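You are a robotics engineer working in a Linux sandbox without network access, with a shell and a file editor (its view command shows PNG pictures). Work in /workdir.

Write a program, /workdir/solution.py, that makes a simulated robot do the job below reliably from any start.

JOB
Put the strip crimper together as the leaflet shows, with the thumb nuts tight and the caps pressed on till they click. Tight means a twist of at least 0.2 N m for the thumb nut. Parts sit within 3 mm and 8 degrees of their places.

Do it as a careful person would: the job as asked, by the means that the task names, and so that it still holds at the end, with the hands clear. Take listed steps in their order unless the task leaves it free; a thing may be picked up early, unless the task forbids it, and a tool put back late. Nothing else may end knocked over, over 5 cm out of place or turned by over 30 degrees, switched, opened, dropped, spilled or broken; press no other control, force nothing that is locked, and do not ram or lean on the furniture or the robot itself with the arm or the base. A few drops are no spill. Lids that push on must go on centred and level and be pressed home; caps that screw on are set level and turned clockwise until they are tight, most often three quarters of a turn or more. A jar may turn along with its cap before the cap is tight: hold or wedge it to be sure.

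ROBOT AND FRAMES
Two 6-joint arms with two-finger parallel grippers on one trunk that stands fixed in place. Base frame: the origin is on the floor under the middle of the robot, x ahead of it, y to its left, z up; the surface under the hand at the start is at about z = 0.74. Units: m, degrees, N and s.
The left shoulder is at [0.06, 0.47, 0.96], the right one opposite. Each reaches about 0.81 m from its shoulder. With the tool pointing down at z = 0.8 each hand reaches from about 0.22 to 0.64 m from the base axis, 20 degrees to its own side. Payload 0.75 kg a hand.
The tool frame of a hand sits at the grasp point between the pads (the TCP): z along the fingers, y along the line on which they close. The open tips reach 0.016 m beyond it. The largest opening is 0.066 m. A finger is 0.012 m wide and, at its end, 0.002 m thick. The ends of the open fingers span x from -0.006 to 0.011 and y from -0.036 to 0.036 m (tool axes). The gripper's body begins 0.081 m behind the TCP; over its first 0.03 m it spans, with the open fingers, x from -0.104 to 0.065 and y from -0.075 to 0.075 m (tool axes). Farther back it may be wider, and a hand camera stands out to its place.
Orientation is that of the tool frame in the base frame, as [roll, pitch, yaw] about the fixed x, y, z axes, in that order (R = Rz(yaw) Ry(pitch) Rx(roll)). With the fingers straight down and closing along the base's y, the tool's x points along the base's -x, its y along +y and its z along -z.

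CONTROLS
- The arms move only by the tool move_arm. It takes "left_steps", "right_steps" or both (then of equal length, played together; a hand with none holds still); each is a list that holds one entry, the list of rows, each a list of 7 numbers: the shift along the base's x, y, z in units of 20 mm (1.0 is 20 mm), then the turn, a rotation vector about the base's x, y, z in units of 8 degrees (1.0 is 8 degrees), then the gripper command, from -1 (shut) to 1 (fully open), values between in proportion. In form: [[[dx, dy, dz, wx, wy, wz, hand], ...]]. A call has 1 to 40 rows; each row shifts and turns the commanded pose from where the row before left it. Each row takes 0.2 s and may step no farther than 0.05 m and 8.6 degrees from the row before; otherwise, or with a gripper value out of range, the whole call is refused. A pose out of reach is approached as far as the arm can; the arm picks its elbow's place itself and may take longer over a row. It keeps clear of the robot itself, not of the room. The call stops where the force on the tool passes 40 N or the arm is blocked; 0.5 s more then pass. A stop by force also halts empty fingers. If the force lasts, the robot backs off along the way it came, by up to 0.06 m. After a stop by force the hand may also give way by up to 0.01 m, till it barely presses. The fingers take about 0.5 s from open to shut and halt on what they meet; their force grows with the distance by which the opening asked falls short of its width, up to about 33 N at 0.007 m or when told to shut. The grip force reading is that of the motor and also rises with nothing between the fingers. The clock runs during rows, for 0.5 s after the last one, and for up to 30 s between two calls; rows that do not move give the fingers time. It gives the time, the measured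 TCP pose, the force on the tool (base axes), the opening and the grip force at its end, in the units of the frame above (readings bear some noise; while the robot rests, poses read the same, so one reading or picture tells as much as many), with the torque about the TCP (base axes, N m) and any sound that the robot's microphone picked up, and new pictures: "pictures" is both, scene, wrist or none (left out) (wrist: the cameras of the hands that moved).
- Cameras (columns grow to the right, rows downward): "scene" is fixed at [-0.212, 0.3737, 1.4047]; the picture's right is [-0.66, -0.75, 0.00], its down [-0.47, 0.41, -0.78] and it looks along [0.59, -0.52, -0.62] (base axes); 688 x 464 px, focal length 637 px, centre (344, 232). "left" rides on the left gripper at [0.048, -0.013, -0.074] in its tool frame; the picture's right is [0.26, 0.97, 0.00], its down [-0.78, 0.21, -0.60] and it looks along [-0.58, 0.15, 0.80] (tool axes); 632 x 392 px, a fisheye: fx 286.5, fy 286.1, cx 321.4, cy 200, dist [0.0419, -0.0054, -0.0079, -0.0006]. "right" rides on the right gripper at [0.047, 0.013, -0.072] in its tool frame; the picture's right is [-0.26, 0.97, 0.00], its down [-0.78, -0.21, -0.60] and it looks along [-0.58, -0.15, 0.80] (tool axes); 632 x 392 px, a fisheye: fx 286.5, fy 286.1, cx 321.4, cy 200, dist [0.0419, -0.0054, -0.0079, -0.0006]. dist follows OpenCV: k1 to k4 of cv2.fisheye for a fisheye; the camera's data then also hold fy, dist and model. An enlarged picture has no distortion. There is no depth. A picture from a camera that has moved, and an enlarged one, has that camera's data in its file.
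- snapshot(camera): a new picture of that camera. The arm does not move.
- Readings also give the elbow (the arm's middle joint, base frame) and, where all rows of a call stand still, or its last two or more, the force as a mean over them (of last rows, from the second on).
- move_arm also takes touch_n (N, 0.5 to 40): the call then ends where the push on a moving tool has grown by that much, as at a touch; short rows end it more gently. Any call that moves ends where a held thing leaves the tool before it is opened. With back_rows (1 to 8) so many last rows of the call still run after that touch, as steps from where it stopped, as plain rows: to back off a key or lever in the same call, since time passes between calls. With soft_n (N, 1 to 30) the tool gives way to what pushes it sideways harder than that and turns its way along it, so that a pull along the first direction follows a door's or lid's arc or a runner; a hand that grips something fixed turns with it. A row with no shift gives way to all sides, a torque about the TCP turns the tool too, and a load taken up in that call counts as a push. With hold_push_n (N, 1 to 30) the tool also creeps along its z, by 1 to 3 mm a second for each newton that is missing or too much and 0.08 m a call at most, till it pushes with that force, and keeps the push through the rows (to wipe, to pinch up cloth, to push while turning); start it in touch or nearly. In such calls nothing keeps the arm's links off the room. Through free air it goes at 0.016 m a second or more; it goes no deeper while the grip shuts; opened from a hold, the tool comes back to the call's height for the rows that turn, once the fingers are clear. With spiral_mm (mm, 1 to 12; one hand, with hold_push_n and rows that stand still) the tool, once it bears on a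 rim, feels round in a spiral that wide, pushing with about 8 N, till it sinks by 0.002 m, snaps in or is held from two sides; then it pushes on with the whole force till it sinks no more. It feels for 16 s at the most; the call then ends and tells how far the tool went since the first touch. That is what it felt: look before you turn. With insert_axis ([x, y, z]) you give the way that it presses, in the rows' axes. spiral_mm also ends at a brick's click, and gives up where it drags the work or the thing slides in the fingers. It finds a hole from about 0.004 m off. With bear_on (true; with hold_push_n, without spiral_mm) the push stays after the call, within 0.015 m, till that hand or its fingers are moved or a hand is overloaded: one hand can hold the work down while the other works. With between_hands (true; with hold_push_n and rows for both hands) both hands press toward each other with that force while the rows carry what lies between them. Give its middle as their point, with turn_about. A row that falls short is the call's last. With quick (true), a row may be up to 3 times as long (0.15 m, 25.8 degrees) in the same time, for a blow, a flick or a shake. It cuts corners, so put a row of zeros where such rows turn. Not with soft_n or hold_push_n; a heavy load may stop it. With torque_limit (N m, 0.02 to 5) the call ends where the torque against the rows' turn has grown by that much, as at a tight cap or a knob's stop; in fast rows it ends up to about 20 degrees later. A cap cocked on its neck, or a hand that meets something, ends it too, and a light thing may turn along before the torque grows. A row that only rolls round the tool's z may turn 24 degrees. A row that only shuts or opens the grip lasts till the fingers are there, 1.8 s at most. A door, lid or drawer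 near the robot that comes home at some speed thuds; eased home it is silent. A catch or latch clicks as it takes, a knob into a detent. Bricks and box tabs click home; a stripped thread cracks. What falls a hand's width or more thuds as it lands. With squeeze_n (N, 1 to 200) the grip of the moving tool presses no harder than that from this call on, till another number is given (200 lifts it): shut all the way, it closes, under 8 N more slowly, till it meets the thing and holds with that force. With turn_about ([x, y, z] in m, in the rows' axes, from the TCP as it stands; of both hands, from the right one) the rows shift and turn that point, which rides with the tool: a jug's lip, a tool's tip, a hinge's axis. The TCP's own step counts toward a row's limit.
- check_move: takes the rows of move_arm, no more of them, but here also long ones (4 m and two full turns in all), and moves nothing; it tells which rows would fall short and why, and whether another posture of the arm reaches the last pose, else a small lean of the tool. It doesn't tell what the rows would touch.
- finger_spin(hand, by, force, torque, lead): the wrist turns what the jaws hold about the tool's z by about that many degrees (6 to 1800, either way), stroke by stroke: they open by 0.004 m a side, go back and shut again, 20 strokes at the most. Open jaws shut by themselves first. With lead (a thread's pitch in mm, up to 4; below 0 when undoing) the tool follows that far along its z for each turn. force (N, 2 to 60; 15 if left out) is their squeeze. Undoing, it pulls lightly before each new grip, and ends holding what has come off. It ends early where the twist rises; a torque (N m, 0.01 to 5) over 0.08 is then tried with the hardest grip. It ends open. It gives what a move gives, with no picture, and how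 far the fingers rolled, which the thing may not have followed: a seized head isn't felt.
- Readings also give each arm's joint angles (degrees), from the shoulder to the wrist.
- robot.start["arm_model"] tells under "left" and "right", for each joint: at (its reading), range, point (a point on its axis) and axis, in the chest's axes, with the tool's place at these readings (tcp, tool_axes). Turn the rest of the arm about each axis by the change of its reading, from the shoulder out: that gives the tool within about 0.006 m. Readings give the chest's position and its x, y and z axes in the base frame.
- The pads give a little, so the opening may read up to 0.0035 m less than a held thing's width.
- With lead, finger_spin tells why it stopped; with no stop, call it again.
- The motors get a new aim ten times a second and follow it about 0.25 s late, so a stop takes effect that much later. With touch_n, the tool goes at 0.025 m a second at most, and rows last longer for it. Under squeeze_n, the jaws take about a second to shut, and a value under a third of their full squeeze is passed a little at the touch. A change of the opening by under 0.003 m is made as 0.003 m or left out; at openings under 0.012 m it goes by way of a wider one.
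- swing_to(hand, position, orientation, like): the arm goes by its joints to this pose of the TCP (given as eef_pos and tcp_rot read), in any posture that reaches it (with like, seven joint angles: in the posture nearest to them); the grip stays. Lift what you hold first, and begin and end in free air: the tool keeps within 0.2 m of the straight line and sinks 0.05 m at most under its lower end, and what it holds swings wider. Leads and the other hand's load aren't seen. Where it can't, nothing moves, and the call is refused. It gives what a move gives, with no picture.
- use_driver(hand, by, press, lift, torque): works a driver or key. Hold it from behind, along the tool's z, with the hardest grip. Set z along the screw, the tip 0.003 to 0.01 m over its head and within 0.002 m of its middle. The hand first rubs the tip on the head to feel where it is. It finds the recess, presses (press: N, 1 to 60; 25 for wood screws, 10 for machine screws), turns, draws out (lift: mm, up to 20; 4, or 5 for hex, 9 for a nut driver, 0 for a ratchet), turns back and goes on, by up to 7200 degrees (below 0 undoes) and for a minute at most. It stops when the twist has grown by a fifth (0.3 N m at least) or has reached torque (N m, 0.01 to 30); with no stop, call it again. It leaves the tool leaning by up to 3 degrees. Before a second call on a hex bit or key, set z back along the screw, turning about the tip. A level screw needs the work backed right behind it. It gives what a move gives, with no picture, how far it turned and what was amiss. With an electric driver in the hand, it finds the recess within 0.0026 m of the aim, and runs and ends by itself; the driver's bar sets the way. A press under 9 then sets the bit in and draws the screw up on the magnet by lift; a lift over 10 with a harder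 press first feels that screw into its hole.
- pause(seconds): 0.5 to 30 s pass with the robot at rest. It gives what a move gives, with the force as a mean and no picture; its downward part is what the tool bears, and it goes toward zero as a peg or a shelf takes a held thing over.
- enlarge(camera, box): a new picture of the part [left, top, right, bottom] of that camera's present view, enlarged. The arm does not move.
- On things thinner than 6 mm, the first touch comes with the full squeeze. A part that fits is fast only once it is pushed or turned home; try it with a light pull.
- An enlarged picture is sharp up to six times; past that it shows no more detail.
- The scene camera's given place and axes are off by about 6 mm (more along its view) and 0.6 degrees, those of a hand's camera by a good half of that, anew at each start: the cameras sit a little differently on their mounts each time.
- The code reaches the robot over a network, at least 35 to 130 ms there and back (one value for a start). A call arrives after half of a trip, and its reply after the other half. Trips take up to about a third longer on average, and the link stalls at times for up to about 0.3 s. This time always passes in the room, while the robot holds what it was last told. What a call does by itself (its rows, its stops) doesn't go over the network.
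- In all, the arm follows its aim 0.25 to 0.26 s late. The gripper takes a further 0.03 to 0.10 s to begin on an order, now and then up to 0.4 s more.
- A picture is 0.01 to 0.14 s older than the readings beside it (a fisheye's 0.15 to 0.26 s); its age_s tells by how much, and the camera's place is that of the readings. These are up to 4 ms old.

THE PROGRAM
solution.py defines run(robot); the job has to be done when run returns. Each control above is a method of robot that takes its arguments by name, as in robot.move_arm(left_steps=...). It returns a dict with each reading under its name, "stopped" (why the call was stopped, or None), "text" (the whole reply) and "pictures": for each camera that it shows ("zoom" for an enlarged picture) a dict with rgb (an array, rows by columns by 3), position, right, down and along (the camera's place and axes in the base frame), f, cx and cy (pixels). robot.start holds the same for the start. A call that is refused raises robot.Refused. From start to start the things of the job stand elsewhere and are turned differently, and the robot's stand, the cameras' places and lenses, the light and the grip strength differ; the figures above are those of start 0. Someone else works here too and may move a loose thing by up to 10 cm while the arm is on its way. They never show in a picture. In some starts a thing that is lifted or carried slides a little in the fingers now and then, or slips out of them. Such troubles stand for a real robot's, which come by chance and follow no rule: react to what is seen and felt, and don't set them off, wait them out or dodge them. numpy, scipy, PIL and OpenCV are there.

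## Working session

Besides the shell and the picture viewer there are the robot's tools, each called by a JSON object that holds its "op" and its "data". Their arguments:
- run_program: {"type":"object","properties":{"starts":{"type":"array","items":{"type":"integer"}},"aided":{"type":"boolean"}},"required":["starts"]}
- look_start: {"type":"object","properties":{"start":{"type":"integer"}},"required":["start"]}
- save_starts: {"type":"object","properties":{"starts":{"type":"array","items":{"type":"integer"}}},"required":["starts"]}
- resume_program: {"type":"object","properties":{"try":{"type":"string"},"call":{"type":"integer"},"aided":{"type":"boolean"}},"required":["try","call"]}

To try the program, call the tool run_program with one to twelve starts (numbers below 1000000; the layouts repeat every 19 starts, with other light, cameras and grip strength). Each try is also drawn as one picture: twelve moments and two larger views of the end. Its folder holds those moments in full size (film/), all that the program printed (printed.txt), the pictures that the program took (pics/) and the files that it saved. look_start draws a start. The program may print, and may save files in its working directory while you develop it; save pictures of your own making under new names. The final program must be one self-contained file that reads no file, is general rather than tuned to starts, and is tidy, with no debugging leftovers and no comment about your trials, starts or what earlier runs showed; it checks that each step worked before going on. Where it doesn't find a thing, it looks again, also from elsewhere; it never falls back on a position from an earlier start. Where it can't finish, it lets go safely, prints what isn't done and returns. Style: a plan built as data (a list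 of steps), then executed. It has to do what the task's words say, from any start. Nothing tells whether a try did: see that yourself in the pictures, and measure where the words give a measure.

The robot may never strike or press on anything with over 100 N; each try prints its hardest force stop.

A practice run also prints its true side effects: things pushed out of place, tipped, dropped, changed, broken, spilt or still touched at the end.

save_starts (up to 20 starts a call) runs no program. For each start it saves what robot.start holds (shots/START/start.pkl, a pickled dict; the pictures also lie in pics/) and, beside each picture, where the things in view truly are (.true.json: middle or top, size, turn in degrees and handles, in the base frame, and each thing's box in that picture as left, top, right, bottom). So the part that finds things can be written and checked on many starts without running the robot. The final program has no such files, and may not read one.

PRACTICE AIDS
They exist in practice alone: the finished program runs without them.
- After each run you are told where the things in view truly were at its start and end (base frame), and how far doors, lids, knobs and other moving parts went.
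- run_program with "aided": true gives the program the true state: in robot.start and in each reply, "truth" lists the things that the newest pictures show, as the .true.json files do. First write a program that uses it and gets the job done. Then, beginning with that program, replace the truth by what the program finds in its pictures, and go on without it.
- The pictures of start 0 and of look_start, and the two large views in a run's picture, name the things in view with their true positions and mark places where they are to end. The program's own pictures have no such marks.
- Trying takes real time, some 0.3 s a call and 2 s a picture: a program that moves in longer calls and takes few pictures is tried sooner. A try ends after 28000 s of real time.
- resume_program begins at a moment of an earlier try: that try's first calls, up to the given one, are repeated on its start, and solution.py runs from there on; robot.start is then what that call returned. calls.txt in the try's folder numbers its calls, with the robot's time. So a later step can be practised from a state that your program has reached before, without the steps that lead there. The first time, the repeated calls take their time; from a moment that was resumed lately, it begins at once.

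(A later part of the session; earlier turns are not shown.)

```bash
cd /workdir; cat src/1_head.py src/4_arm.py
```

```text
"""Assembles the strip crimper.

The hand cameras do all the measuring: edge models of the fingers, the base and the parts are fitted to their
pictures.  The right hand assembles; what lies out of its reach is first set down where it can take it.
"""
from collections import namedtuple
from dataclasses import dataclass
from itertools import cycle, product

import cv2
import numpy as np
from scipy.optimize import least_squares
from scipy.spatial.transform import Rotation

MM, DEG = 1e-3, np.pi / 180
EX, EY, EZ = np.eye(3)


from dev import log, checkpoint  #D
class Trouble(Exception):
    """A step did not work."""


# ---------------------------------------------------------------------------------------------------- poses

def rot(vector):
    return cv2.Rodrigues(np.asarray(vector, float))[0]


def rotvec(R):
    return Rotation.from_matrix(R).as_rotvec()


def pose(R=np.eye(3), p=(0, 0, 0)):
    T = np.eye(4)
    T[:3, :3], T[:3, 3] = R, p
    return T


def shift(p):
    return pose(p=p)


def turn(vector, about=(0, 0, 0)):
    R = rot(vector)
    return pose(R, about - R @ about)


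def twist(x):
    """The pose for six numbers: a rotation vector and a shift."""
    return pose(rot(x[:3]), x[3:])


def untwist(T):
    return np.r_[rotvec(T[:3, :3]), T[:3, 3]]


def inv(T):
    return pose(T[:3, :3].T, -T[:3, :3].T @ T[:3, 3])


def apply(T, points):
    return np.asarray(points) @ T[:3, :3].T + T[:3, 3]


def norm(v):
    return np.linalg.norm(v, axis=-1)


def unit(v):
    return v / (norm(v)[..., None] + 1e-15)


def radial(angle):
    return np.stack([np.cos(angle), np.sin(angle), np.zeros_like(angle)], -1)


def wrap(angle, period=2 * np.pi):
    return (angle + period / 2) % period - period / 2


def heading(T):
    return np.arctan2(T[1, 0], T[0, 0])


def upright(p, yaw=0.):
    return pose(rot(EZ * yaw), p)


def downward(yaw, lean=0.):
    """A hand pointing down, its camera looking toward `yaw`, its fingertips leaning that way by `lean`."""
    return rot(EZ * yaw) @ rot(-EY * lean) @ np.diag([-1., 1, -1])


# ------------------------------------------------------------------------------------------------ the arms

Look = namedtuple('Look', 'arm q opening picture')


class Arm:
    """One arm.  `q` are joint readings; the true joints lie `offsets` from them."""
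    JOINTS = [0, 1, 3, 4, 5, 6]
    STIFFNESS = np.array([26, 160, 136, 6, 22, 6])     # N m / rad
    STARTING = np.array([1, 2, 5, .5, 1, .3])    # what it costs in precision to set each joint moving

    def __init__(self, robot, side):
        self.robot, self.side = robot, side
        model, chest = robot.start['arm_model'][side], np.array(robot.start['chest position'])
        self.q = self.q_model = np.radians(model['at'])[self.JOINTS]
        self.limits = np.radians(model['range'])[self.JOINTS].T
        self.points = np.array(model['point'])[self.JOINTS] + chest
        self.axes = unit(np.array(model['axis'])[self.JOINTS])
        self.tool = pose(Rotation.from_matrix(np.transpose(model['tool_axes'])).as_matrix(), model['tcp'] + chest)
        self.shoulder = self.points[1]
        self.heard = ''
        self.read(robot.start)
        self.aim = None
        self.grip = WIDEST
        # A joint stops short of its aim by its sag and by its friction; both are learnt as the arm moves.
        self.lag = np.radians([[0, -.7, -.45, 0, 0, 0], [.15, .62, .48, .15, .25, .15]]).T
        self.lag_doubt = np.tile(np.diag(np.radians([.2, .1]) ** 2), (6, 1, 1))
        self.offsets = np.zeros(6)
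        camera = robot.start['pictures'][side]
        self.fisheye = Picture(camera)
        axes = Rotation.from_matrix(np.transpose([camera['right'], camera['down'], camera['along']])).as_matrix()
        self.mount = inv(self.hand()) @ pose(axes, camera['position'])

    # ---- kinematics

    def tcp(self, q, with_jacobian=False):
        T, axes, points = np.eye(4), [], []
        for axis, point, angle in zip(self.axes, self.points, q - self.q_model):
            axes.append(T[:3, :3] @ axis)
            points.append(apply(T, point))
            T = T @ turn(axis * angle, point)
        T = T @ self.tool
        return (T, np.c_[axes, np.cross(axes, T[:3, 3] - points)].T) if with_jacobian else T

    def joints_for_tcp(self, goal, q):
        for _ in range(30):
            T, J = self.tcp(q, True)
            error = np.r_[rotvec(goal[:3, :3] @ T[:3, :3].T), goal[:3, 3] - T[:3, 3]]
            if abs(error).max() < 1e-6:
                return q
            step = np.linalg.solve(J.T @ J + 1e-6 * np.eye(6), J.T @ error)
            q = q + step * min(1, .4 / abs(step).max())
        return None

    def hand(self, q=None):
        return self.tcp((self.q if q is None else q) + self.offsets) @ TIPS

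    def camera(self, q=None):
        return self.hand(q) @ self.mount

    def solve(self, hand, near=None):
        """The joint readings at which the hand has this pose, or None if it is out of easy reach."""
        wrist = apply(hand @ inv(TIPS) @ inv(self.tool), self.points[4]) - self.shoulder
        if norm(wrist) > (.591 if near is None else .602):
            return None
        bearing = np.arctan2(wrist[1], wrist[0])
        seed = np.array([np.sign(self.axes[0, 2]) * bearing, .5, 1, 0, 1.4, 0]) if near is None else near + self.offsets
        q = self.joints_for_tcp(hand @ inv(TIPS), seed)
        if q is None:
            return None
        q = wrap(q - self.offsets)
        margin = (12 if near is None else 1) * DEG
        return q if (q > self.limits[0] + margin).all() and (q < self.limits[1] - margin).all() else None

    def joints_near(self, hand, near):
        q = self.solve(hand, near)
        if q is None:
            raise Trouble(f'the {self.side} hand cannot reach {hand[:3, 3].round(2)}')
        return q

    def bearing(self, point):
        return np.arctan2(*(point - self.shoulder)[1::-1])

    def reach(self, point):
        return norm((point - self.shoulder)[..., :2])

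    # ---- moving

    def read(self, reply):
        self.reply = reply
        R = Rotation.from_euler('xyz', reply[f'{self.side}_tcp_rot'], degrees=True).as_matrix()
        rounded = np.radians(reply[f'{self.side}_joint angles'])[self.JOINTS]
        q = self.joints_for_tcp(pose(R, reply[f'{self.side}_eef_pos']), rounded)
        self.q = rounded if q is None else q
        self.heard += reply.get('heard') or ''
        self.opening = reply[f'{self.side}_opening']
        self.force = np.array(reply[f'{self.side}_ft_force'])
        self.twist = reply[f'{self.side}_moment'][2]

    def anchor(self):
        """Gives the robot an aim that is known here: the one that keeps the arm where it is."""
        self.aim = self.tcp(self.q + self.lag[:, 0])
        angles = Rotation.from_matrix(self.aim[:3, :3]).as_euler('xyz', degrees=True)
        self.read(self.robot.swing_to(hand=self.side, position=self.aim[:3, 3].tolist(), orientation=angles.tolist(),
                                      like=self.reply[f'{self.side}_joint angles']))

    def send(self, aims, swift=False, **options):
        rows = []
        for aim in aims:
            step = np.r_[(aim[:3, 3] - self.aim[:3, 3]) / .02, rotvec(aim[:3, :3] @ self.aim[:3, :3].T) / (8 * DEG)]
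            count = int(max(norm(step[:3]) / 2.45, norm(step[3:]) / (2.95 if swift else 1.06))) + 1
            rows += [[*map(float, step / count), float(2 * self.grip / WIDEST - 1)]] * count
            self.aim = aim
        for first in range(0, len(rows), 40):
            self.read(self.robot.move_arm(**{f'{self.side}_steps': [rows[first:first + 40]]}, **options))
            if self.reply['stopped']:
                raise Trouble(f'the {self.side} arm was stopped: {self.reply["stopped"]}')

    def follow(self, path, free=True, **options):
        """Goes through joint readings, aiming beyond each by what the joint will lag; learns that in `free` air."""
        q, way, aims = self.q, np.zeros(6), []
        for goal in path:
            way = np.where(abs(goal - q) > .02 * DEG / len(path), np.sign(goal - q), way)
            q = goal
            aims.append(q + self.lag[:, 0] + way * self.lag[:, 1])
        moved, pace = abs(q - self.q).max(), abs(q - ([self.q] + list(path))[-2]).max()
        self.send([self.tcp(aim) for aim in aims + aims[-1:]], **options)
        self.lag_doubt += np.diag(np.radians([.01 + .4 * moved, .003 + .03 * moved]) ** 2)
        for k in np.flatnonzero(way * free):
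            h, P = np.array([1, way[k]]), self.lag_doubt[k]
            gain = P @ h / (h @ P @ h + (.07 * DEG + .04 * pace) ** 2)
            self.lag[k] += gain * (aims[-1][k] - self.q[k] - h @ self.lag[k])
            P -= np.outer(gain, h @ P)
        log('follow', len(path), 'err', ((self.q - q) / DEG).round(2), 'way', way.astype(int), 'F', self.force, level=2)  #D
        if self.reply.get('heard'): log('heard', self.reply['heard'], self.opening)  #D

    def rest(self, rows=1, grip=None):
        """Stays where it is without pushing; the fingers may open or shut."""
        self.grip = self.grip if grip is None else min(grip, WIDEST)
        self.follow([self.q] * rows)

    def travel(self, hand):
        """Goes to a pose in a straight line, turning as the joints' ranges allow; for long ways through free air."""
        start, goal = self.hand()[:3, 3], self.joints_near(hand, None)
        rows = int(max(norm(hand[:3, 3] - start) / .04, abs(goal - self.q).max() / (7.5 * DEG))) + 1
        path = np.linspace(self.q, goal, rows + 1)
        for q, point in zip(path, np.linspace(start, hand[:3, 3], rows + 1)):
            straight = self.solve(pose(self.hand(q)[:3, :3], point), q)
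            q[:] = q if straight is None else straight
        self.follow(path[1:])

    def glide(self, hand, pace=.012, free=True):
        """Goes to a pose near by along a straight line, at most `pace` in a row."""
        start, path = self.hand(), [self.q]
        way = untwist(inv(start) @ hand)
        count = int(max(norm(way[3:]) / pace, norm(way[:3]) / (6 * DEG))) + 1
        for k in range(count):
            path.append(self.joints_near(start @ twist(way * (k + 1) / count), path[-1]))
        self.follow(path[1:], free)

    def nudge(self, hand, focus, rows=1, free=True):
        """A small, exact move of the point `focus` of the hand.  Joints that it can do without stay stuck."""
        now = self.hand()
        at = apply(now, focus)
        tcp, J = self.tcp(self.q + self.offsets, True)
        J[3:] += np.cross(J[:3].T, at - tcp[:3, 3]).T
        weight = 1 / np.array([.35 * DEG] * 3 + [.1 * MM, .1 * MM, .4 * MM])
        J, error = J * weight[:, None], np.r_[rotvec(hand[:3, :3] @ now[:3, :3].T), apply(hand, focus) - at] * weight

        def attempt(moving):
            step = np.zeros(6)
            step[moving] = np.linalg.lstsq(J[:, moving], error, rcond=None)[0]
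            return norm(J @ step - error) ** 2 + self.STARTING @ moving, step
        step = min((attempt(np.array(moving)) for moving in product((False, True), repeat=6)), key=lambda a: a[0])[1]
        self.follow(np.linspace(self.q, self.q + step, rows + 1)[1:], free)

    def push(self, hand, force, rows=3):
        """Makes for a pose near by and bears down there with a force."""
        goal = self.joints_near(hand, self.q)
        load = -force * self.tcp(goal + self.offsets, True)[1][5] / self.STIFFNESS
        aim = self.tcp(goal + self.lag[:, 0] + np.tanh(load / (.3 * DEG)) * self.lag[:, 1] + load)
        way = untwist(inv(self.aim) @ aim)
        self.send([self.aim @ twist(way * (k + 1) / rows) for k in range(rows)])

    def haul(self, way):
        """Shifts the hand against a steady drag, bearing harder on each joint that stays behind."""
        start, load, count = self.hand(), np.zeros(6), int(norm(way) / .003) + 1
        for k in *range(1, count), count, count, count:
            goal = self.joints_near(shift(way * k / count) @ start, self.q)
            self.send([self.tcp(goal + self.lag[:, 0] + load)] * 2)
            load += .6 * (goal - self.q)
            log('haul', ((self.hand() - start)[:3, 3] / MM).round(1), (load / DEG).round(1), self.force, level=2)  #D

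    def roll(self, to, **options):
        """Turns the last joint alone; as its reading grows, a hand that points down turns clockwise."""
        angle = to - self.joints_for_tcp(self.aim, self.q)[5]
        count = int(abs(angle) / (23 * DEG)) + 1
        self.send([self.aim @ turn(EZ * angle * (k + 1) / count) for k in range(count)], swift=True, **options)

    def place(self, hand, focus, within):
        """Brings the point `focus` of the hand to within a distance, sideways, of where it is at a pose."""
        self.glide(hand)
        for _ in range(5):
            error = apply(self.hand(), focus) - apply(hand, focus)
            log('place', (error / MM).round(2), level=2)  #D
            if norm(error[:2]) < within and abs(error[2]) < max(2 * within, MM):
                break
            self.nudge(hand, focus)

    def over(self, hand, height):
        """The pose straight above another with the fingertips at a height, drawn in if the arm needs that."""
        lifted, inward = shift(EZ * max(height - hand[2, 3], 0)) @ hand, -radial(self.bearing(hand[:3, 3]))
        goals = (shift(inward * back) @ lifted for back in np.arange(0, .05, .005))
        return next((goal for goal in goals if self.solve(goal) is not None), lifted)

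    def rise(self, height):
        if self.hand()[2, 3] < height - 5 * MM:
            self.glide(self.over(self.hand(), height), .025)

    # ---- looking

    def look(self, point=None, radius=None):
        """An enlarged picture: of a ball round a point, or else of the view past the fingers."""
        centre, half = np.array([self.fisheye.centre[0], 130]), 130
        if point is not None:
            X = apply(inv(self.camera()), point)
            centre, half = self.fisheye.pixel(X), int(np.clip(radius / norm(X) * self.fisheye.focal[0], 40, 190))
        corner = np.clip(np.round(centre) - half, 0, self.fisheye.size - 2 * half)
        reply = self.robot.enlarge(camera=self.side, box=[int(v) for v in (*corner, *(corner + 2 * half))])
        return Look(self, self.q, self.opening, Picture(reply['pictures']['zoom']))

    def view(self, point, distance, yaw=None, lean=-22 * DEG):
        """A pose of the hand that shows a point past the fingers, leaning by `lean` or as much more as it takes."""
        yaw = self.bearing(point) if yaw is None else yaw
        for lean in np.arange(lean, 40 * DEG, 3 * DEG):
            camera = pose(downward(yaw, lean)) @ self.mount
            hand = pose(downward(yaw, lean), point - apply(camera, distance * np.array([0, -.24, .97])))
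            if self.solve(hand) is not None:
                return hand
        raise Trouble(f'the {self.side} camera cannot be brought to see {point.round(2)}')

    def covers(self, opening):
        """Tells which points, in the camera's axes, the fingers hide."""
        return lambda X: behind_fingers(apply(self.mount, X), self.mount[:3, 3], opening)
```

```bash
cd /workdir; cat src/2_vision.py src/6_detect.py
```

```text
# ------------------------------------------------------------------------------------------ fitting edges

class Picture:
    """A fisheye or an enlarged picture of a hand camera."""

    def __init__(self, data):
        self.rgb = np.asarray(data['rgb'])
        self.size = np.array(self.rgb.shape[1::-1])
        self.focal = np.array([data['f'], data.get('fy', data['f'])])
        self.centre = np.array([data['cx'], data['cy']]) - .5
        self.dist = data.get('dist')
        self.smooth = cv2.GaussianBlur(self.rgb.astype(np.float32), (0, 0), .8)

    def pixel(self, X):
        """Where points, given in the camera's axes, appear."""
        if self.dist is None:
            return X[..., :2] / np.maximum(X[..., 2:], MM) * self.focal + self.centre
        r = norm(X[..., :2]) + 1e-12
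        angle = np.arctan2(r, X[..., 2])
        bent = angle * np.polyval([*self.dist[::-1], 1], angle ** 2)
        return X[..., :2] * (bent / r)[..., None] * self.focal + self.centre

    def shows(self, u, margin=3):
        inside = ((u > margin) & (u < self.size - 1 - margin)).all(-1)
        return inside if self.dist is None else inside & (norm(u - self.centre) < self.focal[0])

    def sample(self, u):
        flat = u.reshape(len(u), -1, 2).astype(np.float32)
        values = cv2.remap(self.smooth, flat[..., 0], flat[..., 1], cv2.INTER_LINEAR, borderMode=cv2.BORDER_REPLICATE)
        return values.reshape(u.shape[:-1] + (3,))


# Edges are arrays [point, (place, direction, outward, cue), 3].  The cue weighs the steps in log red, green and
# blue from outside to inside; a cue of zeros takes any contrast.
ANY, DARKER, BLUER = (0, 0, 0), (-.3, -.3, -.3), (0, -1, 1)


def edges(place, direction, outward, cue=ANY):
    return np.stack(np.broadcast_arrays(place, unit(np.asarray(direction, float)), outward, cue), 1).astype(float)


def line(a, b, count, outward, cue=ANY):
    a, b = np.asarray(a, float), np.asarray(b, float)
    return edges(a + (b - a) * ((np.arange(count) + .5) / count)[:, None], b - a, outward, cue)


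def circle(r, z, count=40, at=(0, 0)):
    e = radial((np.arange(count) + .5) * 2 * np.pi / count)
    return edges(r * e + [*at, z], np.cross(EZ, e), e)


def polygon(corners, z, per_side=1):
    """Edges along a closed outline that runs counter-clockwise."""
    a = np.c_[corners[:, :2], np.full(len(corners), z)]
    side = np.roll(a, -1, 0) - a
    return np.concatenate([edges(a + side * (k + .5) / per_side, side, np.cross(unit(side), EZ))
                           for k in range(per_side)])


def flanks(r, z0, z1, eye, count=10, at=(0, 0)):
    """The two outlines of an upright cylinder as seen from `eye`."""
    d = eye[:2] - at
    if norm(d) < 1.3 * r:
        return np.zeros((0, 4, 3))
    sides = radial(np.arctan2(d[1], d[0]) + np.arccos(r / norm(d)) * np.array([1, -1]))
    return np.concatenate([line(r * e + [*at, z0], r * e + [*at, z1], count, e) for e in sides])


def behind_cylinders(X, eye, cylinders):
    """Which points are hidden by upright cylinders, given as (x, y, radius, bottom, top)."""
    d = eye - X
    hidden = np.zeros(len(X), bool)
    for x, y, r, z0, z1 in cylinders:
        o = X[:, :2] - [x, y]
        t0, t1 = np.sort([(z0 - X[:, 2]) / d[:, 2], (z1 - X[:, 2]) / d[:, 2]], 0).clip(0, 1)
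        t = np.clip(-(o * d[:, :2]).sum(1) / (norm(d[:, :2]) ** 2 + 1e-12), t0, t1)
        hidden |= (t1 > t0) & (norm(o + t[:, None] * d[:, :2]) < r)
    return hidden


def behind_planes(X, eye, planes):
    """Which points are hidden by a convex body, given as rows (n, c) of n.x < c."""
    planes = np.asarray(planes)
    rate = (eye - X) @ planes[:, :3].T + 1e-12
    t = (planes[:, 3] - X @ planes[:, :3].T) / rate
    return np.where(rate < 0, t, 0).max(1).clip(0) < np.where(rate > 0, t, 1).min(1).clip(None, 1)


def project(picture, T, e):
    """Edges in the picture: their points in the camera's axes, their pixels and their outward normals."""
    X = apply(T, e[:, 0])
    u = picture.pixel(X)
    along, out = (picture.pixel(X + 1e-5 * e[:, k] @ T[:3, :3].T) - u for k in (1, 2))
    n = unit(along[:, ::-1] * [1, -1])
    return X, u, n * np.where((out * n).sum(1) < 0, -1, 1)[:, None]


def steps_across(picture, u, n, cue, reach):
    """The contrast steps within `reach` pixels along each normal: their offsets and strengths."""
    s = np.arange(-reach - 1, reach + 1.01, .5)
    beside = (n[:, ::-1] * [1, -1])[:, None] * np.array([-1.5, 0, 1.5])[:, None]
    v = picture.sample((u[:, None] + beside)[:, :, None] + n[:, None, None] * s[:, None]).mean(1)
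    step = (v[:, :-2] - v[:, 2:]) / (v.mean((1, 2), keepdims=True) + 30)
    cued = (np.log((v[:, :-2] + 20) / (v[:, 2:] + 20)) * cue[:, None]).sum(2).clip(0)
    g = np.where(cue.any(1)[:, None], cued, np.sqrt((step ** 2).mean(2)))
    a, b, c = g[:, :-2], g[:, 1:-1], g[:, 2:]
    peak = (b >= a) & (b > c) & (b > .012)
    return np.where(peak, s[2:-2] + .25 * (a - c) / np.minimum(a - 2 * b + c, -1e-9), 1e3), np.where(peak, b, 0)


def in_sight(picture, T, model, covered):
    e = model(inv(T)[:3, 3])
    X = apply(T, e[:, 0])
    return e[picture.shows(picture.pixel(X)) & (X[:, 2] > .02) & ~covered(X)]


def best_pose(picture, poses, model, covered, reach):
    """Of some poses in the camera's axes, the one whose edges meet the most contrast."""
    def score(T):
        e = in_sight(picture, T, model, covered)
        if len(e) < 8:
            return 0
        offset, strength = steps_across(picture, *project(picture, T, e)[1:], e[:, 3], reach)
        return (np.sqrt(strength.clip(0, .08)) * np.exp(-(offset / reach) ** 2)).max(1).mean()
    return max(poses, key=score)


Fit = namedtuple('Fit', 'T match count info')


def fit_edges(picture, T, model, covered, spread, reach, prior=None, pivot=(0, 0, 0)):
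    """Refines the pose `T` of a model in the camera's axes.

    `spread` is how far, in the model's axes and about `pivot`, the pose may be expected to lie from `prior`;
    `reach` is how far from each edge its picture is sought at first.
    Gives the pose, the share of edge points that were found, their number and the information on the pose.
    """
    prior, pivot = T if prior is None else prior, np.asarray(pivot, float)
    stiffness = np.diag(1 / np.asarray(spread) ** 2)
    pixels = picture.focal[0] / norm(apply(T, pivot))
    finest = max(2.2, .3 * MM * pixels)
    widest = max(reach * pixels, finest)
    for reach in np.geomspace(widest, finest, 2 + int(1.3 * np.log2(widest / finest))):
        e = in_sight(picture, T, model, covered)
        if len(e) < 8:
            return Fit(T, 0., 0, stiffness)
        X, u, n = project(picture, T, e)
        offset, strength = steps_across(picture, u, n, e[:, 3], reach)
        trust = np.sqrt(strength.clip(0, .08) / .08 * strength / (strength.max(1, keepdims=True) + 1e-9))
        slide = np.stack([((picture.pixel(X + 1e-5 * T[:3, k]) - u) * n).sum(1) / 1e-5 for k in range(3)], 1)
        J = np.c_[np.cross(e[:, 0] - pivot, slide), slide]
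        strain = untwist(shift(-pivot) @ inv(prior) @ T @ shift(pivot))
        x, rows = np.zeros(6), np.arange(len(e))
        for scale in np.geomspace(.7 * reach, .25 * reach, 6):
            weight = trust / (1 + ((offset - (J @ x)[:, None]) / scale) ** 2) ** 2
            best = weight.argmax(1)
            weighted = J.T * weight[rows, best] / (2 * scale) ** 2
            info = weighted @ J + stiffness
            x = np.linalg.solve(info, weighted @ offset[rows, best] - stiffness @ strain)
        T = T @ shift(pivot) @ twist(x) @ shift(-pivot)
    return Fit(T, float((abs(offset[rows, best] - J @ x) < .45 * finest).mean()), len(e), info)


# --------------------------------------------------------------------------------------- finding parts

# What each kind shows from above: the rings on its top, and the colour of the band between two radii as ranges of
# log(red / green), log(blue / green) and log(brightness).
Looks = namedtuple('Looks', 'rings band colour')
BLACK, PALE = ((-.22, .22), (-.28, .22), (0, 4.75)), ((-.25, .2), (-.17, .2), (4.35, 9))
RED = (.45, 2), (-.28, .2), (0, 9)
LOOKS = {
    SLEEVE: Looks((3.6, 7.8), (4.5, 7), BLACK),
    KNOB: Looks((6.3,), (8, 18), BLACK),
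    BUSH: Looks((3.7, 5.7), (4.2, 5.2), ((-.4, .25), (-.2, .2), (4.1, 9))),
    PLAIN: Looks((6.3,), (8, 17), PALE),
    BRIDGE: Looks((12.4,), (14, 18), PALE),
    COLLAR: Looks((6.7, 12.7), (8, 11.5), ((.25, .9), (-.85, -.15), (0, 9))),
    GUIDE: Looks((3.6, 10.8), (5, 9.5), ((0, .4), (-1.9, -.55), (0, 9))),
    NUT: Looks((3.7, 12.5), (5, 11), ((-.08, .45), (-1.4, -.15), (0, 9))),
    GREEN_CAP: Looks((7.9,), (0, 6), ((-1.5, -.3), (-1.2, -.3), (0, 9))),
    RED_CAP: Looks((10.9,), (0, 9), RED),
    DRIVING: Looks((6.3,), (7.3, 9), RED),
}
CELL = MM
SURFACES = 2 * MM       # trays and mats lie about this much, give or take as much, above the table


@dataclass(eq=False)
class Part:
    kind: Kind
    T: np.ndarray
    match: float = 1.

    @property
    def middle(self):
        return apply(self.T, EZ * self.kind.height / 2)


def footprint(look, height):
    """The ranges of x and y that a picture shows on a level plane."""
    camera, picture = look.arm.camera(look.q), look.picture
    corners = np.c_[(np.array([[0, 0], [0, 1], [1, 0], [1, 1]]) * picture.size - picture.centre) / picture.focal, [1] * 4]
    rays = unit(corners @ camera[:3, :3].T)
    hits = camera[:2, 3] + rays[:, :2] * ((camera[2, 3] - height) / np.maximum(-rays[:, 2], .5))[:, None]
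    return (np.arange(low, high, CELL) for low, high in zip(hits.min(0), hits.max(0)))


def edge_field(rgb):
    """Colour edges as complex numbers: the square of their contrast, at twice the angle of their normal."""
    logs = np.log(rgb + 20)
    return ((cv2.Sobel(logs, -1, 0, 1) + 1j * cv2.Sobel(logs, -1, 1, 0)) ** 2).mean(2) / 64


def ring_kernel(inner, outer):
    half = int(outer) + 2
    at = np.add.outer(np.arange(-half, half + 1), 1j * np.arange(-half, half + 1))
    weight = np.clip(abs(at) - inner + 1, 0, 1) * np.clip(outer - abs(at) + 1, 0, 1)
    return weight / weight.sum() * np.exp(2j * np.angle(at))


def fit_part(look, kind, T, spread, reach, others=(), turned=0., covered=None):
    """Fits a part near the pose `T` in the room, or near some `others`; it may be `turned` that much either way."""
    camera, covered = look.arm.camera(look.q), covered or look.arm.covers(look.opening)
    fits = []
    for start in T, *others:
        start = inv(camera) @ start
        if kind.period and turned:
            turns = np.arange(-turned, turned, min(kind.period / 8, 3 * DEG))
            start = best_pose(look.picture, [start @ turn(EZ * angle) for angle in turns], kind.model, covered, 4)
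        fits.append(fit_edges(look.picture, start, kind.model, covered, spread, reach, pivot=EZ * kind.height / 2))
    fit = max(fits, key=lambda fit: fit.match * fit.count)
    return fit._replace(T=camera @ fit.T, match=min(fit.match / kind.clarity, 1))


def spot(look, table, kinds=LOOKS):
    """The parts that stand upright in a picture."""
    eye, plane = look.arm.camera(look.q)[:3, 3], table + .02
    xs, ys = footprint(look, plane)
    rgb, seen = flattened(look, plane, xs, ys)
    field = edge_field(rgb)
    field = (field / (abs(field) + .02 ** 2) * seen).astype(np.complex64)
    logs = np.log(rgb + 10)
    shades = logs[..., 0] - logs[..., 1], logs[..., 2] - logs[..., 1], logs.mean(2)
    found = []
    for kind in kinds:
        rings, band, colour = LOOKS[kind]
        foot = table + SURFACES + (.011 if kind is BRIDGE else 0)
        top = foot + kind.height - kind.dome
        scale = (eye[2] - plane) / (eye[2] - top)
        right_colour = np.all([(shade > low) & (shade < high) for shade, (low, high) in zip(shades, colour)], 0)
        share = cv2.filter2D(np.float32(right_colour & seen), -1, abs(ring_kernel(*np.multiply(band, scale))))
        if share.max() < .6:
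            continue
        kernels = [ring_kernel(r * scale, r * scale) for r in rings]
        roundness = np.min([cv2.filter2D(field.real, -1, k.real) + cv2.filter2D(field.imag, -1, k.imag)
                            for k in kernels], 0)
        score = roundness * share * (share > .6)
        peaks = np.argwhere((score > .42) & (score == cv2.dilate(score, np.ones((15, 15)))))
        for i, j in sorted(peaks, key=lambda peak: -score[tuple(peak)])[:5]:
            centre = eye[:2] + (np.array([xs[i], ys[j]]) - eye[:2]) / scale
            T = upright([*centre, foot])
            if kind is BRIDGE:
                turns = [T @ turn(EZ * angle) @ shift(-EX * SHAFT.x) for angle in np.arange(0, 360, 2) * DEG]
                camera = look.arm.camera(look.q)
                T = camera @ best_pose(look.picture, [inv(camera) @ T for T in turns], kind.model,
                                       look.arm.covers(look.opening), 5)
            fit = fit_part(look, kind, T, [.4 * DEG, .4 * DEG, 5 * DEG, .004, .004, .003], .003,
                           turned=kind.period / 2 * (kind is not BRIDGE))
            if fit.match > .6 and abs(fit.T[2, 3] - foot) < .009:
                found.append(Part(kind, fit.T, fit.match * score[i, j] ** .5))
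    return distinct(found)


def distinct(parts):
    """Of sightings that stand in each other's place, the best."""
    kept = []
    for part in sorted(parts, key=lambda part: -part.match):
        if all(norm((part.middle - other.middle)[:2]) > .8 * (part.kind.radius + other.kind.radius) for other in kept):
            kept.append(part)
    return kept


def roughness(look, height, xs, ys):
    """The contrast of edges on a level plane, fine bright lines aside; infinite where nothing is seen."""
    rgb, seen = flattened(look, height, xs, ys)
    contrast = np.sqrt(abs(edge_field(cv2.morphologyEx(rgb, cv2.MORPH_OPEN, np.ones((4, 4))))))
    colourless = np.ptp(np.log(rgb + 10), axis=2) < .12
    return np.where(cv2.erode(np.uint8(seen), np.ones((7, 7))), contrast + .05 * colourless, np.inf)
```

```bash
cd /workdir; cat src/3_shapes.py src/5_calib.py; cat dev.py; cat lg.sh; cat pics.py
```

```text
# ------------------------------------------------------------------------------------------ the things

@dataclass(eq=False)
class Kind:
    """A kind of part.  Its frame lies under its middle, with z up its axis."""
    name: str
    radius: float
    height: float
    bore: float             # radius of the hole in its top
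    fixed: np.ndarray       # edges that do not depend on the view
    solids: list            # (radius or outline, bottom, top) of what hides its edges
    period: float = 0.      # the turn after which it looks the same; 0 if it is round
    dome: float = 0.        # the height of its rounded top
    clarity: float = 1.     # the share of its edges that stand out; glossy sides mirror what is round them

    def __post_init__(self):
        def radii(outline):
            rim = polygon(outline, 0, 40)[:, 0]
            return np.interp(np.arange(720) * DEG / 2, np.arctan2(rim[:, 1], rim[:, 0]), norm(rim), period=2 * np.pi)
        self.solids = [(r if np.isscalar(r) else radii(r), z0, z1) for r, z0, z1 in self.solids]

    def model(self, eye):
        e = [self.fixed] + [flanks(r, z0, z1, eye) for r, z0, z1 in self.solids if np.isscalar(r)]
        if self.dome:
            centre, size = EZ * (self.height - self.dome), np.array([self.radius, self.radius, self.dome])
            view = (eye - centre) / size
            side = unit(np.cross(view, EZ))
            axes = np.array([side, np.cross(side, unit(view)), unit(view)])
            rim = (radial(np.linspace(.1, np.pi - .1, 30)) * np.sqrt(1 - norm(view) ** -2) + EZ / norm(view)) @ axes
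            e.append(edges(centre + rim * size, np.cross(rim, view) * size, rim * size))
        e = np.concatenate(e)
        return e[~self.hides(e[:, 0], eye)]

    def hides(self, X, eye):
        ray = X[:, None] + unit(eye - X)[:, None] * np.geomspace(.4 * MM, .07, 40)[:, None]
        r, angle, z = norm(ray[..., :2]), np.arctan2(ray[..., 1], ray[..., 0]), ray[..., 2]
        hidden = np.zeros(len(X), bool)
        for outline, z0, z1 in self.solids:
            if not np.isscalar(outline):
                outline = outline[np.round(angle / DEG * 2).astype(int)]
            hidden |= ((r < outline - 5e-5) & (r > self.bore + 5e-5) & (z > z0) & (z < z1 - 5e-5)).any(1)
        return hidden


CHAMFER = .6 * MM


def tube(name, r, h, bore, chamfers_show=True):
    c = CHAMFER
    fixed = [circle(r - c, h), circle(r, c / 3), circle(bore + c, h, 24)]
    fixed += [circle(r, h - c), circle(bore, h - c, 24)] * chamfers_show
    return Kind(name, r, h, bore + c, np.concatenate(fixed), [(r, c / 3, h - c)])


def cap(name, r, h, dome):
    return Kind(name, r, h, 0, circle(r, 0, 60), [(r, 0, h - dome)], dome=dome, clarity=.85)


def rollers():
    tooth = np.array([[18.53, -1.85, 0], [21, -1.46, 0], [23.15, -.61, 0]]) * MM
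    tooth = np.r_[tooth, tooth[::-1] * [1, -1, 1]]
    flutes = np.concatenate([tooth @ rot(EZ * k * 20 * DEG).T for k in range(18)])
    hexagon = .0112 * radial(np.arange(6) * 60 * DEG)
    body = [polygon(flutes, .024), polygon(flutes, 0)]
    hub = [circle(.00633, .047), polygon(hexagon, .047, 6), circle(.0117, .024), circle(.0117, .0344)]
    return (Kind('plain roller', .023, .024, .00633, np.concatenate(body + [circle(.00633, .024)]),
                 [(flutes, 0, .024)], 20 * DEG),
            Kind('driving roller', .023, .047, .00633, np.concatenate(body + hub),
                 [(flutes, 0, .024), (.0117, .024, .0344), (hexagon, .035, .047)], 60 * DEG))


def knob():
    angle = np.arange(48) * 7.5 * DEG
    lobes = radial(angle) * (.0227 + .00227 * np.cos(6 * angle))[:, None]
    fixed = [polygon(lobes, .02, 2), polygon(lobes, 0, 2), circle(.0063, .02)]
    return Kind('knob', .025, .02, .0063, np.concatenate(fixed), [(lobes, 0, .02)], 60 * DEG)


def thumb_nut():
    knurl = radial(np.arange(72) * 5 * DEG) * np.resize([1, .97], 72)[:, None]
    fixed = [polygon(.0124 * knurl, .014), polygon(.013 * knurl, .0134), polygon(.013 * knurl, .0045),
             circle(.00385, .014, 24)]
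    return Kind('thumb nut', .013, .014, .0039, np.concatenate(fixed), [(.013 * knurl, .0045, .0134)], 10 * DEG)


def bridge_plate():
    corners = [radial((np.linspace(0, 90, 5) + 90 * k) * DEG) * .012 + [x * .083, y * .008, 0]
               for k, (x, y) in enumerate([(1, 1), (-1, 1), (-1, -1), (1, -1)])]
    outline = np.concatenate(corners)
    fixed = [polygon(outline, z) for z in (0, .007)]
    fixed += [line([-.08, y, z], [.08, y, z], 30, EY * y) for y in (-.02, .02) for z in (0, .007)]
    fixed += [circle(.0124, .007, 30, (.0218, 0))] + [circle(.0034, .007, 16, (x, 0)) for x in (-.078, -.0218, .078)]
    return Kind('bridge plate', .02, .007, 0, np.concatenate(fixed), [(outline, 0, .007)], 360 * DEG)


SLEEVE = tube('spacer sleeve', .008, .034, .00335)
BUSH = tube('steel bush', .006, .034, .00335)
COLLAR = tube('bronze collar', .013, .009, .00635, chamfers_show=False)
GUIDE = tube('guide roller', .011, .030, .00335)
GREEN_CAP = cap('green cap', .008, .013, .004)
RED_CAP = cap('red cap', .011, .0145, .0055)
PLAIN, DRIVING = rollers()
KNOB, NUT, BRIDGE = knob(), thumb_nut(), bridge_plate()

# The base's frame lies in the middle of its top.  Its posts: place, radius, height and chamfer.
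Post = namedtuple('Post', 'name x y radius height chamfer')
STUD_A = Post('outer stud', -.078, .022, .00296, .053, .0011)
STUD_B = Post('middle stud', -.0218, .022, .00296, .053, .0011)
STUD_C = Post('other outer stud', .078, .022, .00296, .053, .0011)
SHAFT = Post('shaft', .0218, .022, .00594, .073, .0015)
PIN_A = Post('pin', -.0235, -.038, .00296, .039, .0011)
PIN_B = Post('other pin', .0235, -.038, .00296, .039, .0011)
POSTS = STUD_A, STUD_B, STUD_C, SHAFT, PIN_A, PIN_B
BASE_HALF, BASE_SIDE, BASE_FILLET = np.array([.1, .06]), .0144, .00293
BASE_TOP = .016     # above the table


def base_outline(eye):
    """The outline of the base's slab, whose edges are rounded."""
    e = []
    for axis, sign in (0, 1), (0, -1), (1, 1), (1, -1):
        out, along = np.eye(3)[axis] * sign, np.eye(3)[1 - axis]
        depth = BASE_SIDE - BASE_FILLET if eye @ out > BASE_HALF[axis] else BASE_FILLET
        core = out * (BASE_HALF[axis] - BASE_FILLET) - EZ * depth
        n = unit(np.cross(along, eye - core))
        n *= np.sign(n @ out)
        half = along * (BASE_HALF[1 - axis] - .006)
        e.append(line(core + BASE_FILLET * n - half, core + BASE_FILLET * n + half, 50 if axis else 30, n, BLUER))
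    return np.concatenate(e)


def base_model(eye):
    e = [base_outline(eye)]
    for _, x, y, r, h, c in POSTS:
        e += [circle(r - .9 * c, h, 16, (x, y)), circle(r, h - 1.1 * c, 20, (x, y)), circle(r, 0, 12, (x, y)),
              flanks(r, .003, h - c, eye, 8, (x, y))]
    e = np.concatenate(e)
    return e[~behind_cylinders(e[:, 0], eye, [(x, y, r - 2e-4, 0, h - 1.3 * c) for _, x, y, r, h, c in POSTS])]


# A hand's frame lies between the ends of its fingers.  Each finger is a pyramid; its faces lie, at a height d above
# its end, at a + b d from the middle (half width) or from the opening's side (inner and outer face).
HALF_WIDTH, OUTER_HALF_WIDTH, INNER_FACE, OUTER_FACE = (.0051, .345), (.0048, .205), (0, .097), (.0019, .44)
TIPS = shift([.0034, 0, .016])     # the hand in the axes of the TCP
WIDEST = .066


def finger_edges(opening):
    def corner(width, face, x, y, d):
        return np.array([x * (width[0] + width[1] * d), y * (opening / 2 + face[0] + face[1] * d), -d])
    e = []
    for y in -1, 1:
        far, near, outer = (HALF_WIDTH, INNER_FACE, -1, y), (HALF_WIDTH, INNER_FACE, 1, y), \
            (OUTER_HALF_WIDTH, OUTER_FACE, 1, y)
        e += [line(corner(*far, 0), corner(*far, .03), 20, (-1, -y, 0), DARKER),
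              line(corner(*near, 0), corner(*far, 0), 10, (0, -y, 1), DARKER),
              line(corner(*outer, 0), corner(*outer, .03), 20, (1, y, 1), DARKER)]
    return np.concatenate(e)


def behind_fingers(X, eye, opening, margin=.7 * MM):
    hidden = np.zeros(len(X), bool)
    half = opening / 2
    for y in -1, 1:
        blade = [(0, 0, 1, margin), (0, -y, -INNER_FACE[1], margin - half),
                 (0, y, OUTER_FACE[1], half + OUTER_FACE[0] + margin)]
        blade += [(x, 0, HALF_WIDTH[1], HALF_WIDTH[0] + margin) for x in (-1, 1)]
        root = [(0, 0, 1, -.047), (0, -y, 0, -half - .007), (0, y, 0, half + .05), (1, 0, 0, .023), (-1, 0, 0, .023)]
        hidden |= behind_planes(X, eye, blade) | behind_planes(X, eye, root)
    return hidden


# ------------------------------------------------------------------------------------------- calibration

def nothing(X):
    return np.zeros(len(X), bool)


def adjoint(T):
    R = T[:3, :3]
    return np.block([[R, np.zeros((3, 3))], [np.cross(T[:3, 3], R.T).T, R]])


def flattened(look, height, xs, ys):
    """A picture as laid onto a level plane, indexed [x, y], and where that is seen."""
    grid = np.stack(np.broadcast_arrays(xs[:, None], ys[None], height), -1)
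    X = apply(inv(look.arm.camera(look.q)), grid)
    u = look.picture.pixel(X)
    fingers = look.arm.covers(look.opening)(X[::3, ::3].reshape(-1, 3)).reshape(X[::3, ::3].shape[:2])
    fingers = cv2.resize(cv2.dilate(np.uint8(fingers), np.ones((3, 3))), (len(ys), len(xs)))
    return look.picture.sample(u), look.picture.shows(u) & (X[..., 2] > .02) & (fingers == 0)


def fit_mount(arm):
    """Finds how the camera sits on the hand from how it sees the fingers."""
    look = arm.look(arm.hand()[:3, 3], .045)
    fingers, nominal = finger_edges(look.opening), inv(arm.mount)
    ray = unit(arm.mount[:3, 3])
    fits = []
    for depth in -.008, 0, .008:
        starts = [nominal @ shift(ray * depth + [x * MM, y * MM, 0]) for x in (-6, -3, 0, 3, 6) for y in (-6, -3, 0, 3, 6)]
        start = best_pose(look.picture, starts, lambda eye: fingers, nothing, 16)
        fits.append(fit_edges(look.picture, start, lambda eye: fingers, nothing, [.3 * DEG] * 3 + [.01] * 3, .003,
                              nominal))
    return max(fits, key=lambda fit: fit.match)


def blue_slab(look, table):
    """The middle, heading and area of the largest blue patch in a picture."""
    cell = 2 * MM
    xs, ys = np.arange(.1, .75, cell), np.arange(-.75, .4, cell)
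    rgb, seen = flattened(look, table + BASE_TOP, xs, ys)
    r, g, b = np.log(rgb + 5).transpose(2, 0, 1)
    blue = cv2.morphologyEx(np.uint8(seen & (b - g > .2) & (b - r > .3)), cv2.MORPH_CLOSE, np.ones((3, 3)))
    patches = cv2.findContours(cv2.morphologyEx(blue, cv2.MORPH_OPEN, np.ones((5, 5))), cv2.RETR_EXTERNAL,
                               cv2.CHAIN_APPROX_SIMPLE)[0]
    if not patches:
        return None, 0., 0.
    patch = max(patches, key=cv2.contourArea)
    corners = cv2.boxPoints(cv2.minAreaRect(patch))[:, ::-1] * cell + [xs[0], ys[0]]
    side = max(corners[1] - corners[0], corners[2] - corners[1], key=norm)
    return np.r_[corners.mean(0), table + BASE_TOP], np.arctan2(side[1], side[0]), cv2.contourArea(patch) * cell ** 2


def fit_base_afresh(look, table):
    """The pose of the bare base in the camera's axes, from a picture that shows most of it."""
    middle, yaw, _ = blue_slab(look, table)
    if middle is None:
        return Fit(None, 0., 0, None)
    covered, fits = look.arm.covers(look.opening), []
    for flip in 0, np.pi:
        T = rough = inv(look.arm.camera(look.q)) @ upright(middle, yaw + flip)
        spread = [4 * DEG, 4 * DEG, 10 * DEG, .03, .03, .02]
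        T = fit_edges(look.picture, T, base_outline, covered, spread, .025).T
        fits.append(fit_edges(look.picture, T, base_model, covered, spread, .004, rough))
    return max(fits, key=lambda fit: fit.match)


def calibrate(arms, mounts, sightings, table):
    """Finds the joints' offsets, the cameras' mounts and the base's pose from sightings (look, fit) of the base."""
    def whiten(covariance):
        return np.linalg.cholesky(np.linalg.inv(covariance)).T

    wobble = np.diag([.08 * DEG] * 3 + [.4 * MM] * 3) ** 2
    weights = [whiten(np.linalg.inv(fit.info) + adjoint(inv(fit.T)) @ wobble @ adjoint(inv(fit.T)).T)
               for _, fit in sightings]
    first = sightings[0][0].arm.camera(sightings[0][0].q) @ sightings[0][1].T

    def adopt(x):
        for arm, mount, own in zip(arms, mounts, x[4:].reshape(-1, 12)):
            arm.offsets, arm.mount = own[:6], inv(mount.T @ twist(own[6:]))
        return upright([first[0, 3] + x[0], first[1, 3] + x[1], table + BASE_TOP + x[2]], heading(first) + x[3])

    def misfit(x):
        base = adopt(x)
        terms = [W @ untwist(inv(look.arm.camera(look.q) @ fit.T) @ base) for W, (look, fit) in zip(weights, sightings)]
        for mount, own in zip(mounts, x[4:].reshape(-1, 12)):
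            terms += [own[:6] / (3 * DEG), np.linalg.cholesky(mount.info).T @ own[6:]]
        return np.concatenate(terms + [x[2:3] / (3 * MM)])

    return adopt(least_squares(misfit, np.zeros(4 + 12 * len(arms)), loss='soft_l1', f_scale=2, x_scale=.01).x)


"""dev harness: records calls, replays them offline"""
import pickle,glob,json,time,os,sys,numpy as np,cv2
np.set_printoptions(precision=4,suppress=True,linewidth=170)
def strip(r):
    d={k:v for k,v in r.items() if k!='pictures'}
    d['pictures']={c:{k:v for k,v in p.items() if k!='rgb'} for c,p in (r.get('pictures') or {}).items()};return d
class Rec:
    def __init__(s,robot):
        s._r=robot;s.start=robot.start;s.Refused=robot.Refused;s.log=[('start',{},strip(robot.start))];s.tag=None
    def __getattr__(s,n):
        if n[0]=='_': raise AttributeError(n)
        f=getattr(s._r,n)
        def g(**kw):
            t=time.time();r=f(**kw);d=strip(r);d['wall']=time.time()-t;d['tag']=s.tag;s.log.append((n,kw,d));return r
        return g
    def save(s): pickle.dump(s.log,open('log.pkl','wb'))
class Replay:
    class Refused(Exception): pass
    def __init__(s,d):
        s.d=d;s.log=pickle.load(open(d+'/log.pkl','rb'));s.i=0;s.tag=None;s.files={}
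        fs={c:sorted(glob.glob(f'{d}/pics/*_{c}.png'),key=lambda f:int(os.path.basename(f).split('_')[0])) for c in('zoom','left','right','scene')}
        for i,(n,kw,r) in list(enumerate(s.log))[::-1]:
            for c in r['pictures']:
                if fs[c]: s.files[i,c]=fs[c].pop()
        s.start=s.get(0)
    def get(s,i):
        r=dict(s.log[i][2]);r['pictures']={c:dict(p,rgb=cv2.imread(s.files[i,c])[...,::-1].copy()) for c,p in r['pictures'].items() if (i,c) in s.files};return r
    def __getattr__(s,n):
        if n[0]=='_': raise AttributeError(n)
        def g(**kw):
            s.i+=1;assert s.log[s.i][0]==n,(s.i,n,s.log[s.i][0]);return s.get(s.i)
        return g
def source(): return ''.join(open(f).read() for f in sorted(glob.glob('/workdir/src/*.py')))
def truth(d):
    t=json.load(open(d));return t['things'] if isinstance(t,dict) else t
ROBOT=None;G=None;ECHO=1;BASE_CALLS=0
def calls(): return BASE_CALLS+len(ROBOT.log)-1
def log(*a,level=1):
    if ROBOT is None or isinstance(ROBOT,Replay):
        if level<=ECHO:print(ROBOT.i if ROBOT else '',*a)
        return
    with open('log.txt','a') as f: print(calls(),f"{max(l[2].get('clock',0) for l in ROBOT.log[-6:]):.0f}s",'  '*(level-1),*a,file=f)
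def checkpoint(job,name):
    if ROBOT is None or isinstance(ROBOT,Replay): log('=== step',name);return
    ids={id(v):k for k,v in G.items() if isinstance(v,(type,G['Kind']))}
    class P(pickle.Pickler):
        def persistent_id(s,o): return 'robot' if o is ROBOT else ids.get(id(o))
    rough=job.rough;job.rough=rough.astype(np.float16)
    with open(f'ck_{calls()}.pkl','wb') as f: P(f).dump(job)
    job.rough=rough;log('=== step',name,G['PLAN'][name].kind.name if isinstance(name,int) else '');save_all()
def restore(fn):
    class U(pickle.Unpickler):
        def persistent_load(s,k): return ROBOT if k=='robot' else G[k]
    job=U(open(fn,'rb')).load();job.rough=job.rough.astype(np.float32);return job
FITS=[]
def hook():
    """records every edge fit for show.py"""
    P=G['Picture'];init=P.__init__
    def new_init(s,d): init(s,d);s.call=len(ROBOT.log)-1
    P.__init__=new_init
    fe=G['fit_edges'];fp=G['fit_part'];ctx={}
    def fit_edges(picture,T,model,covered,*a,**k):
        fit=fe(picture,T,model,covered,*a,**k)
        f=sys._getframe(1);names=[]
        while f and len(names)<4: names.append(f.f_code.co_name);f=f.f_back
        def px(T):
            e=G['in_sight'](picture,T,model,covered);return picture.pixel(G['apply'](T,e[:,0])).astype(np.float16)
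        FITS.append(dict(call=picture.call,by=[n for n in names if n!='fit_part'][0],T0=T,T=fit.T,match=fit.match,u=px(fit.T),**ctx));return fit
    def fit_part(look,kind,T,*a,**k):
        ctx.update(kind=kind.name,side=look.arm.side,q=look.q,opening=look.opening,offsets=look.arm.offsets,mount=look.arm.mount,world=T)
        try: return fp(look,kind,T,*a,**k)
        finally: ctx.clear()
    G['fit_edges']=fit_edges;G['fit_part']=fit_part
def save_all():
    ROBOT.save();pickle.dump((BASE_CALLS,FITS),open('fits.pkl','wb'))
def load(run):
    """offline: the replay, the base call, the fits"""
    global ROBOT,G,ECHO
    if G is None: G={};exec(source(),G)
    ROBOT=Replay('/workdir/runs/'+run);base,fits=pickle.load(open(f'/workdir/runs/{run}/fits.pkl','rb'));return ROBOT,base,fits
class Zero:
    start=None
def look_of(R,f):
    if Zero.start is None: Zero.start=pickle.load(open('/workdir/shots/0/start.pkl','rb'))
    class S: start=dict(Zero.start,**{k:v for k,v in R.start.items() if k in('arm_model','chest position')})
    arm=G['Arm'](S,f['side']);arm.q,arm.offsets,arm.mount,arm.opening=f['q'],f['offsets'],f['mount'],f['opening']
    return G['Look'](arm,f['q'],f['opening'],G['Picture'](R.get(f['call'])['pictures']['zoom']))
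def overlay(rgb,u,text=''):
    im=np.ascontiguousarray(rgb[...,::-1])
    for p in np.float32(u): cv2.circle(im,(int(p[0]*8+.5),int(p[1]*8+.5)),10,(255,0,255),-1,cv2.LINE_AA,3)
    cv2.putText(im,text,(4,20),0,.7,(0,255,255),2);return im
def sheet(ims,cols=4,w=420,fn='/workdir/tmp/m.png'):
    ims=[cv2.resize(i,(w,w),interpolation=cv2.INTER_AREA) for i in ims];cols=min(cols,len(ims));ims+=[ims[0]*0]*(-len(ims)%cols)
    cv2.imwrite(fn,np.vstack([np.hstack(ims[i:i+cols]) for i in range(0,len(ims),cols)]))
#!/bin/bash
grep -v -E "^[0-9]+ [0-9]+s    " /workdir/runs/$1/log.txt | awk -v a=${2:-0} -v b=${3:-99999} '!($1 ~ /^[0-9]+$/) || ($1>=a && $1<=b)' | sed -E 's/ +/ /g; s/\[ /[/g; s/ \]/]/g' | cut -c1-${W:-150}
"""pics.py RUN:call,call ... -> the nearest zoom pictures, in tmp/m.png"""
import dev,sys
ims=[];w=400
for a in sys.argv[1:]:
    if a[:2]=='w=': w=int(a[2:]);continue
    run,calls=a.split(':');R,base,fits=dev.load(run)
    for c in calls.split(','):
        c=min((k for k,_ in R.files if _=='zoom'),key=lambda k:abs(k+base-int(c)+.1))
        fs=[f for f in fits if f['call']==c and f['by']!='spot']
        ims.append(dev.overlay(R.get(c)['pictures']['zoom']['rgb'],max(fs,key=lambda f:f['match'])['u'] if fs else [],f'{run} {c+base}'))
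dev.sheet(ims,1600//w,w)
```

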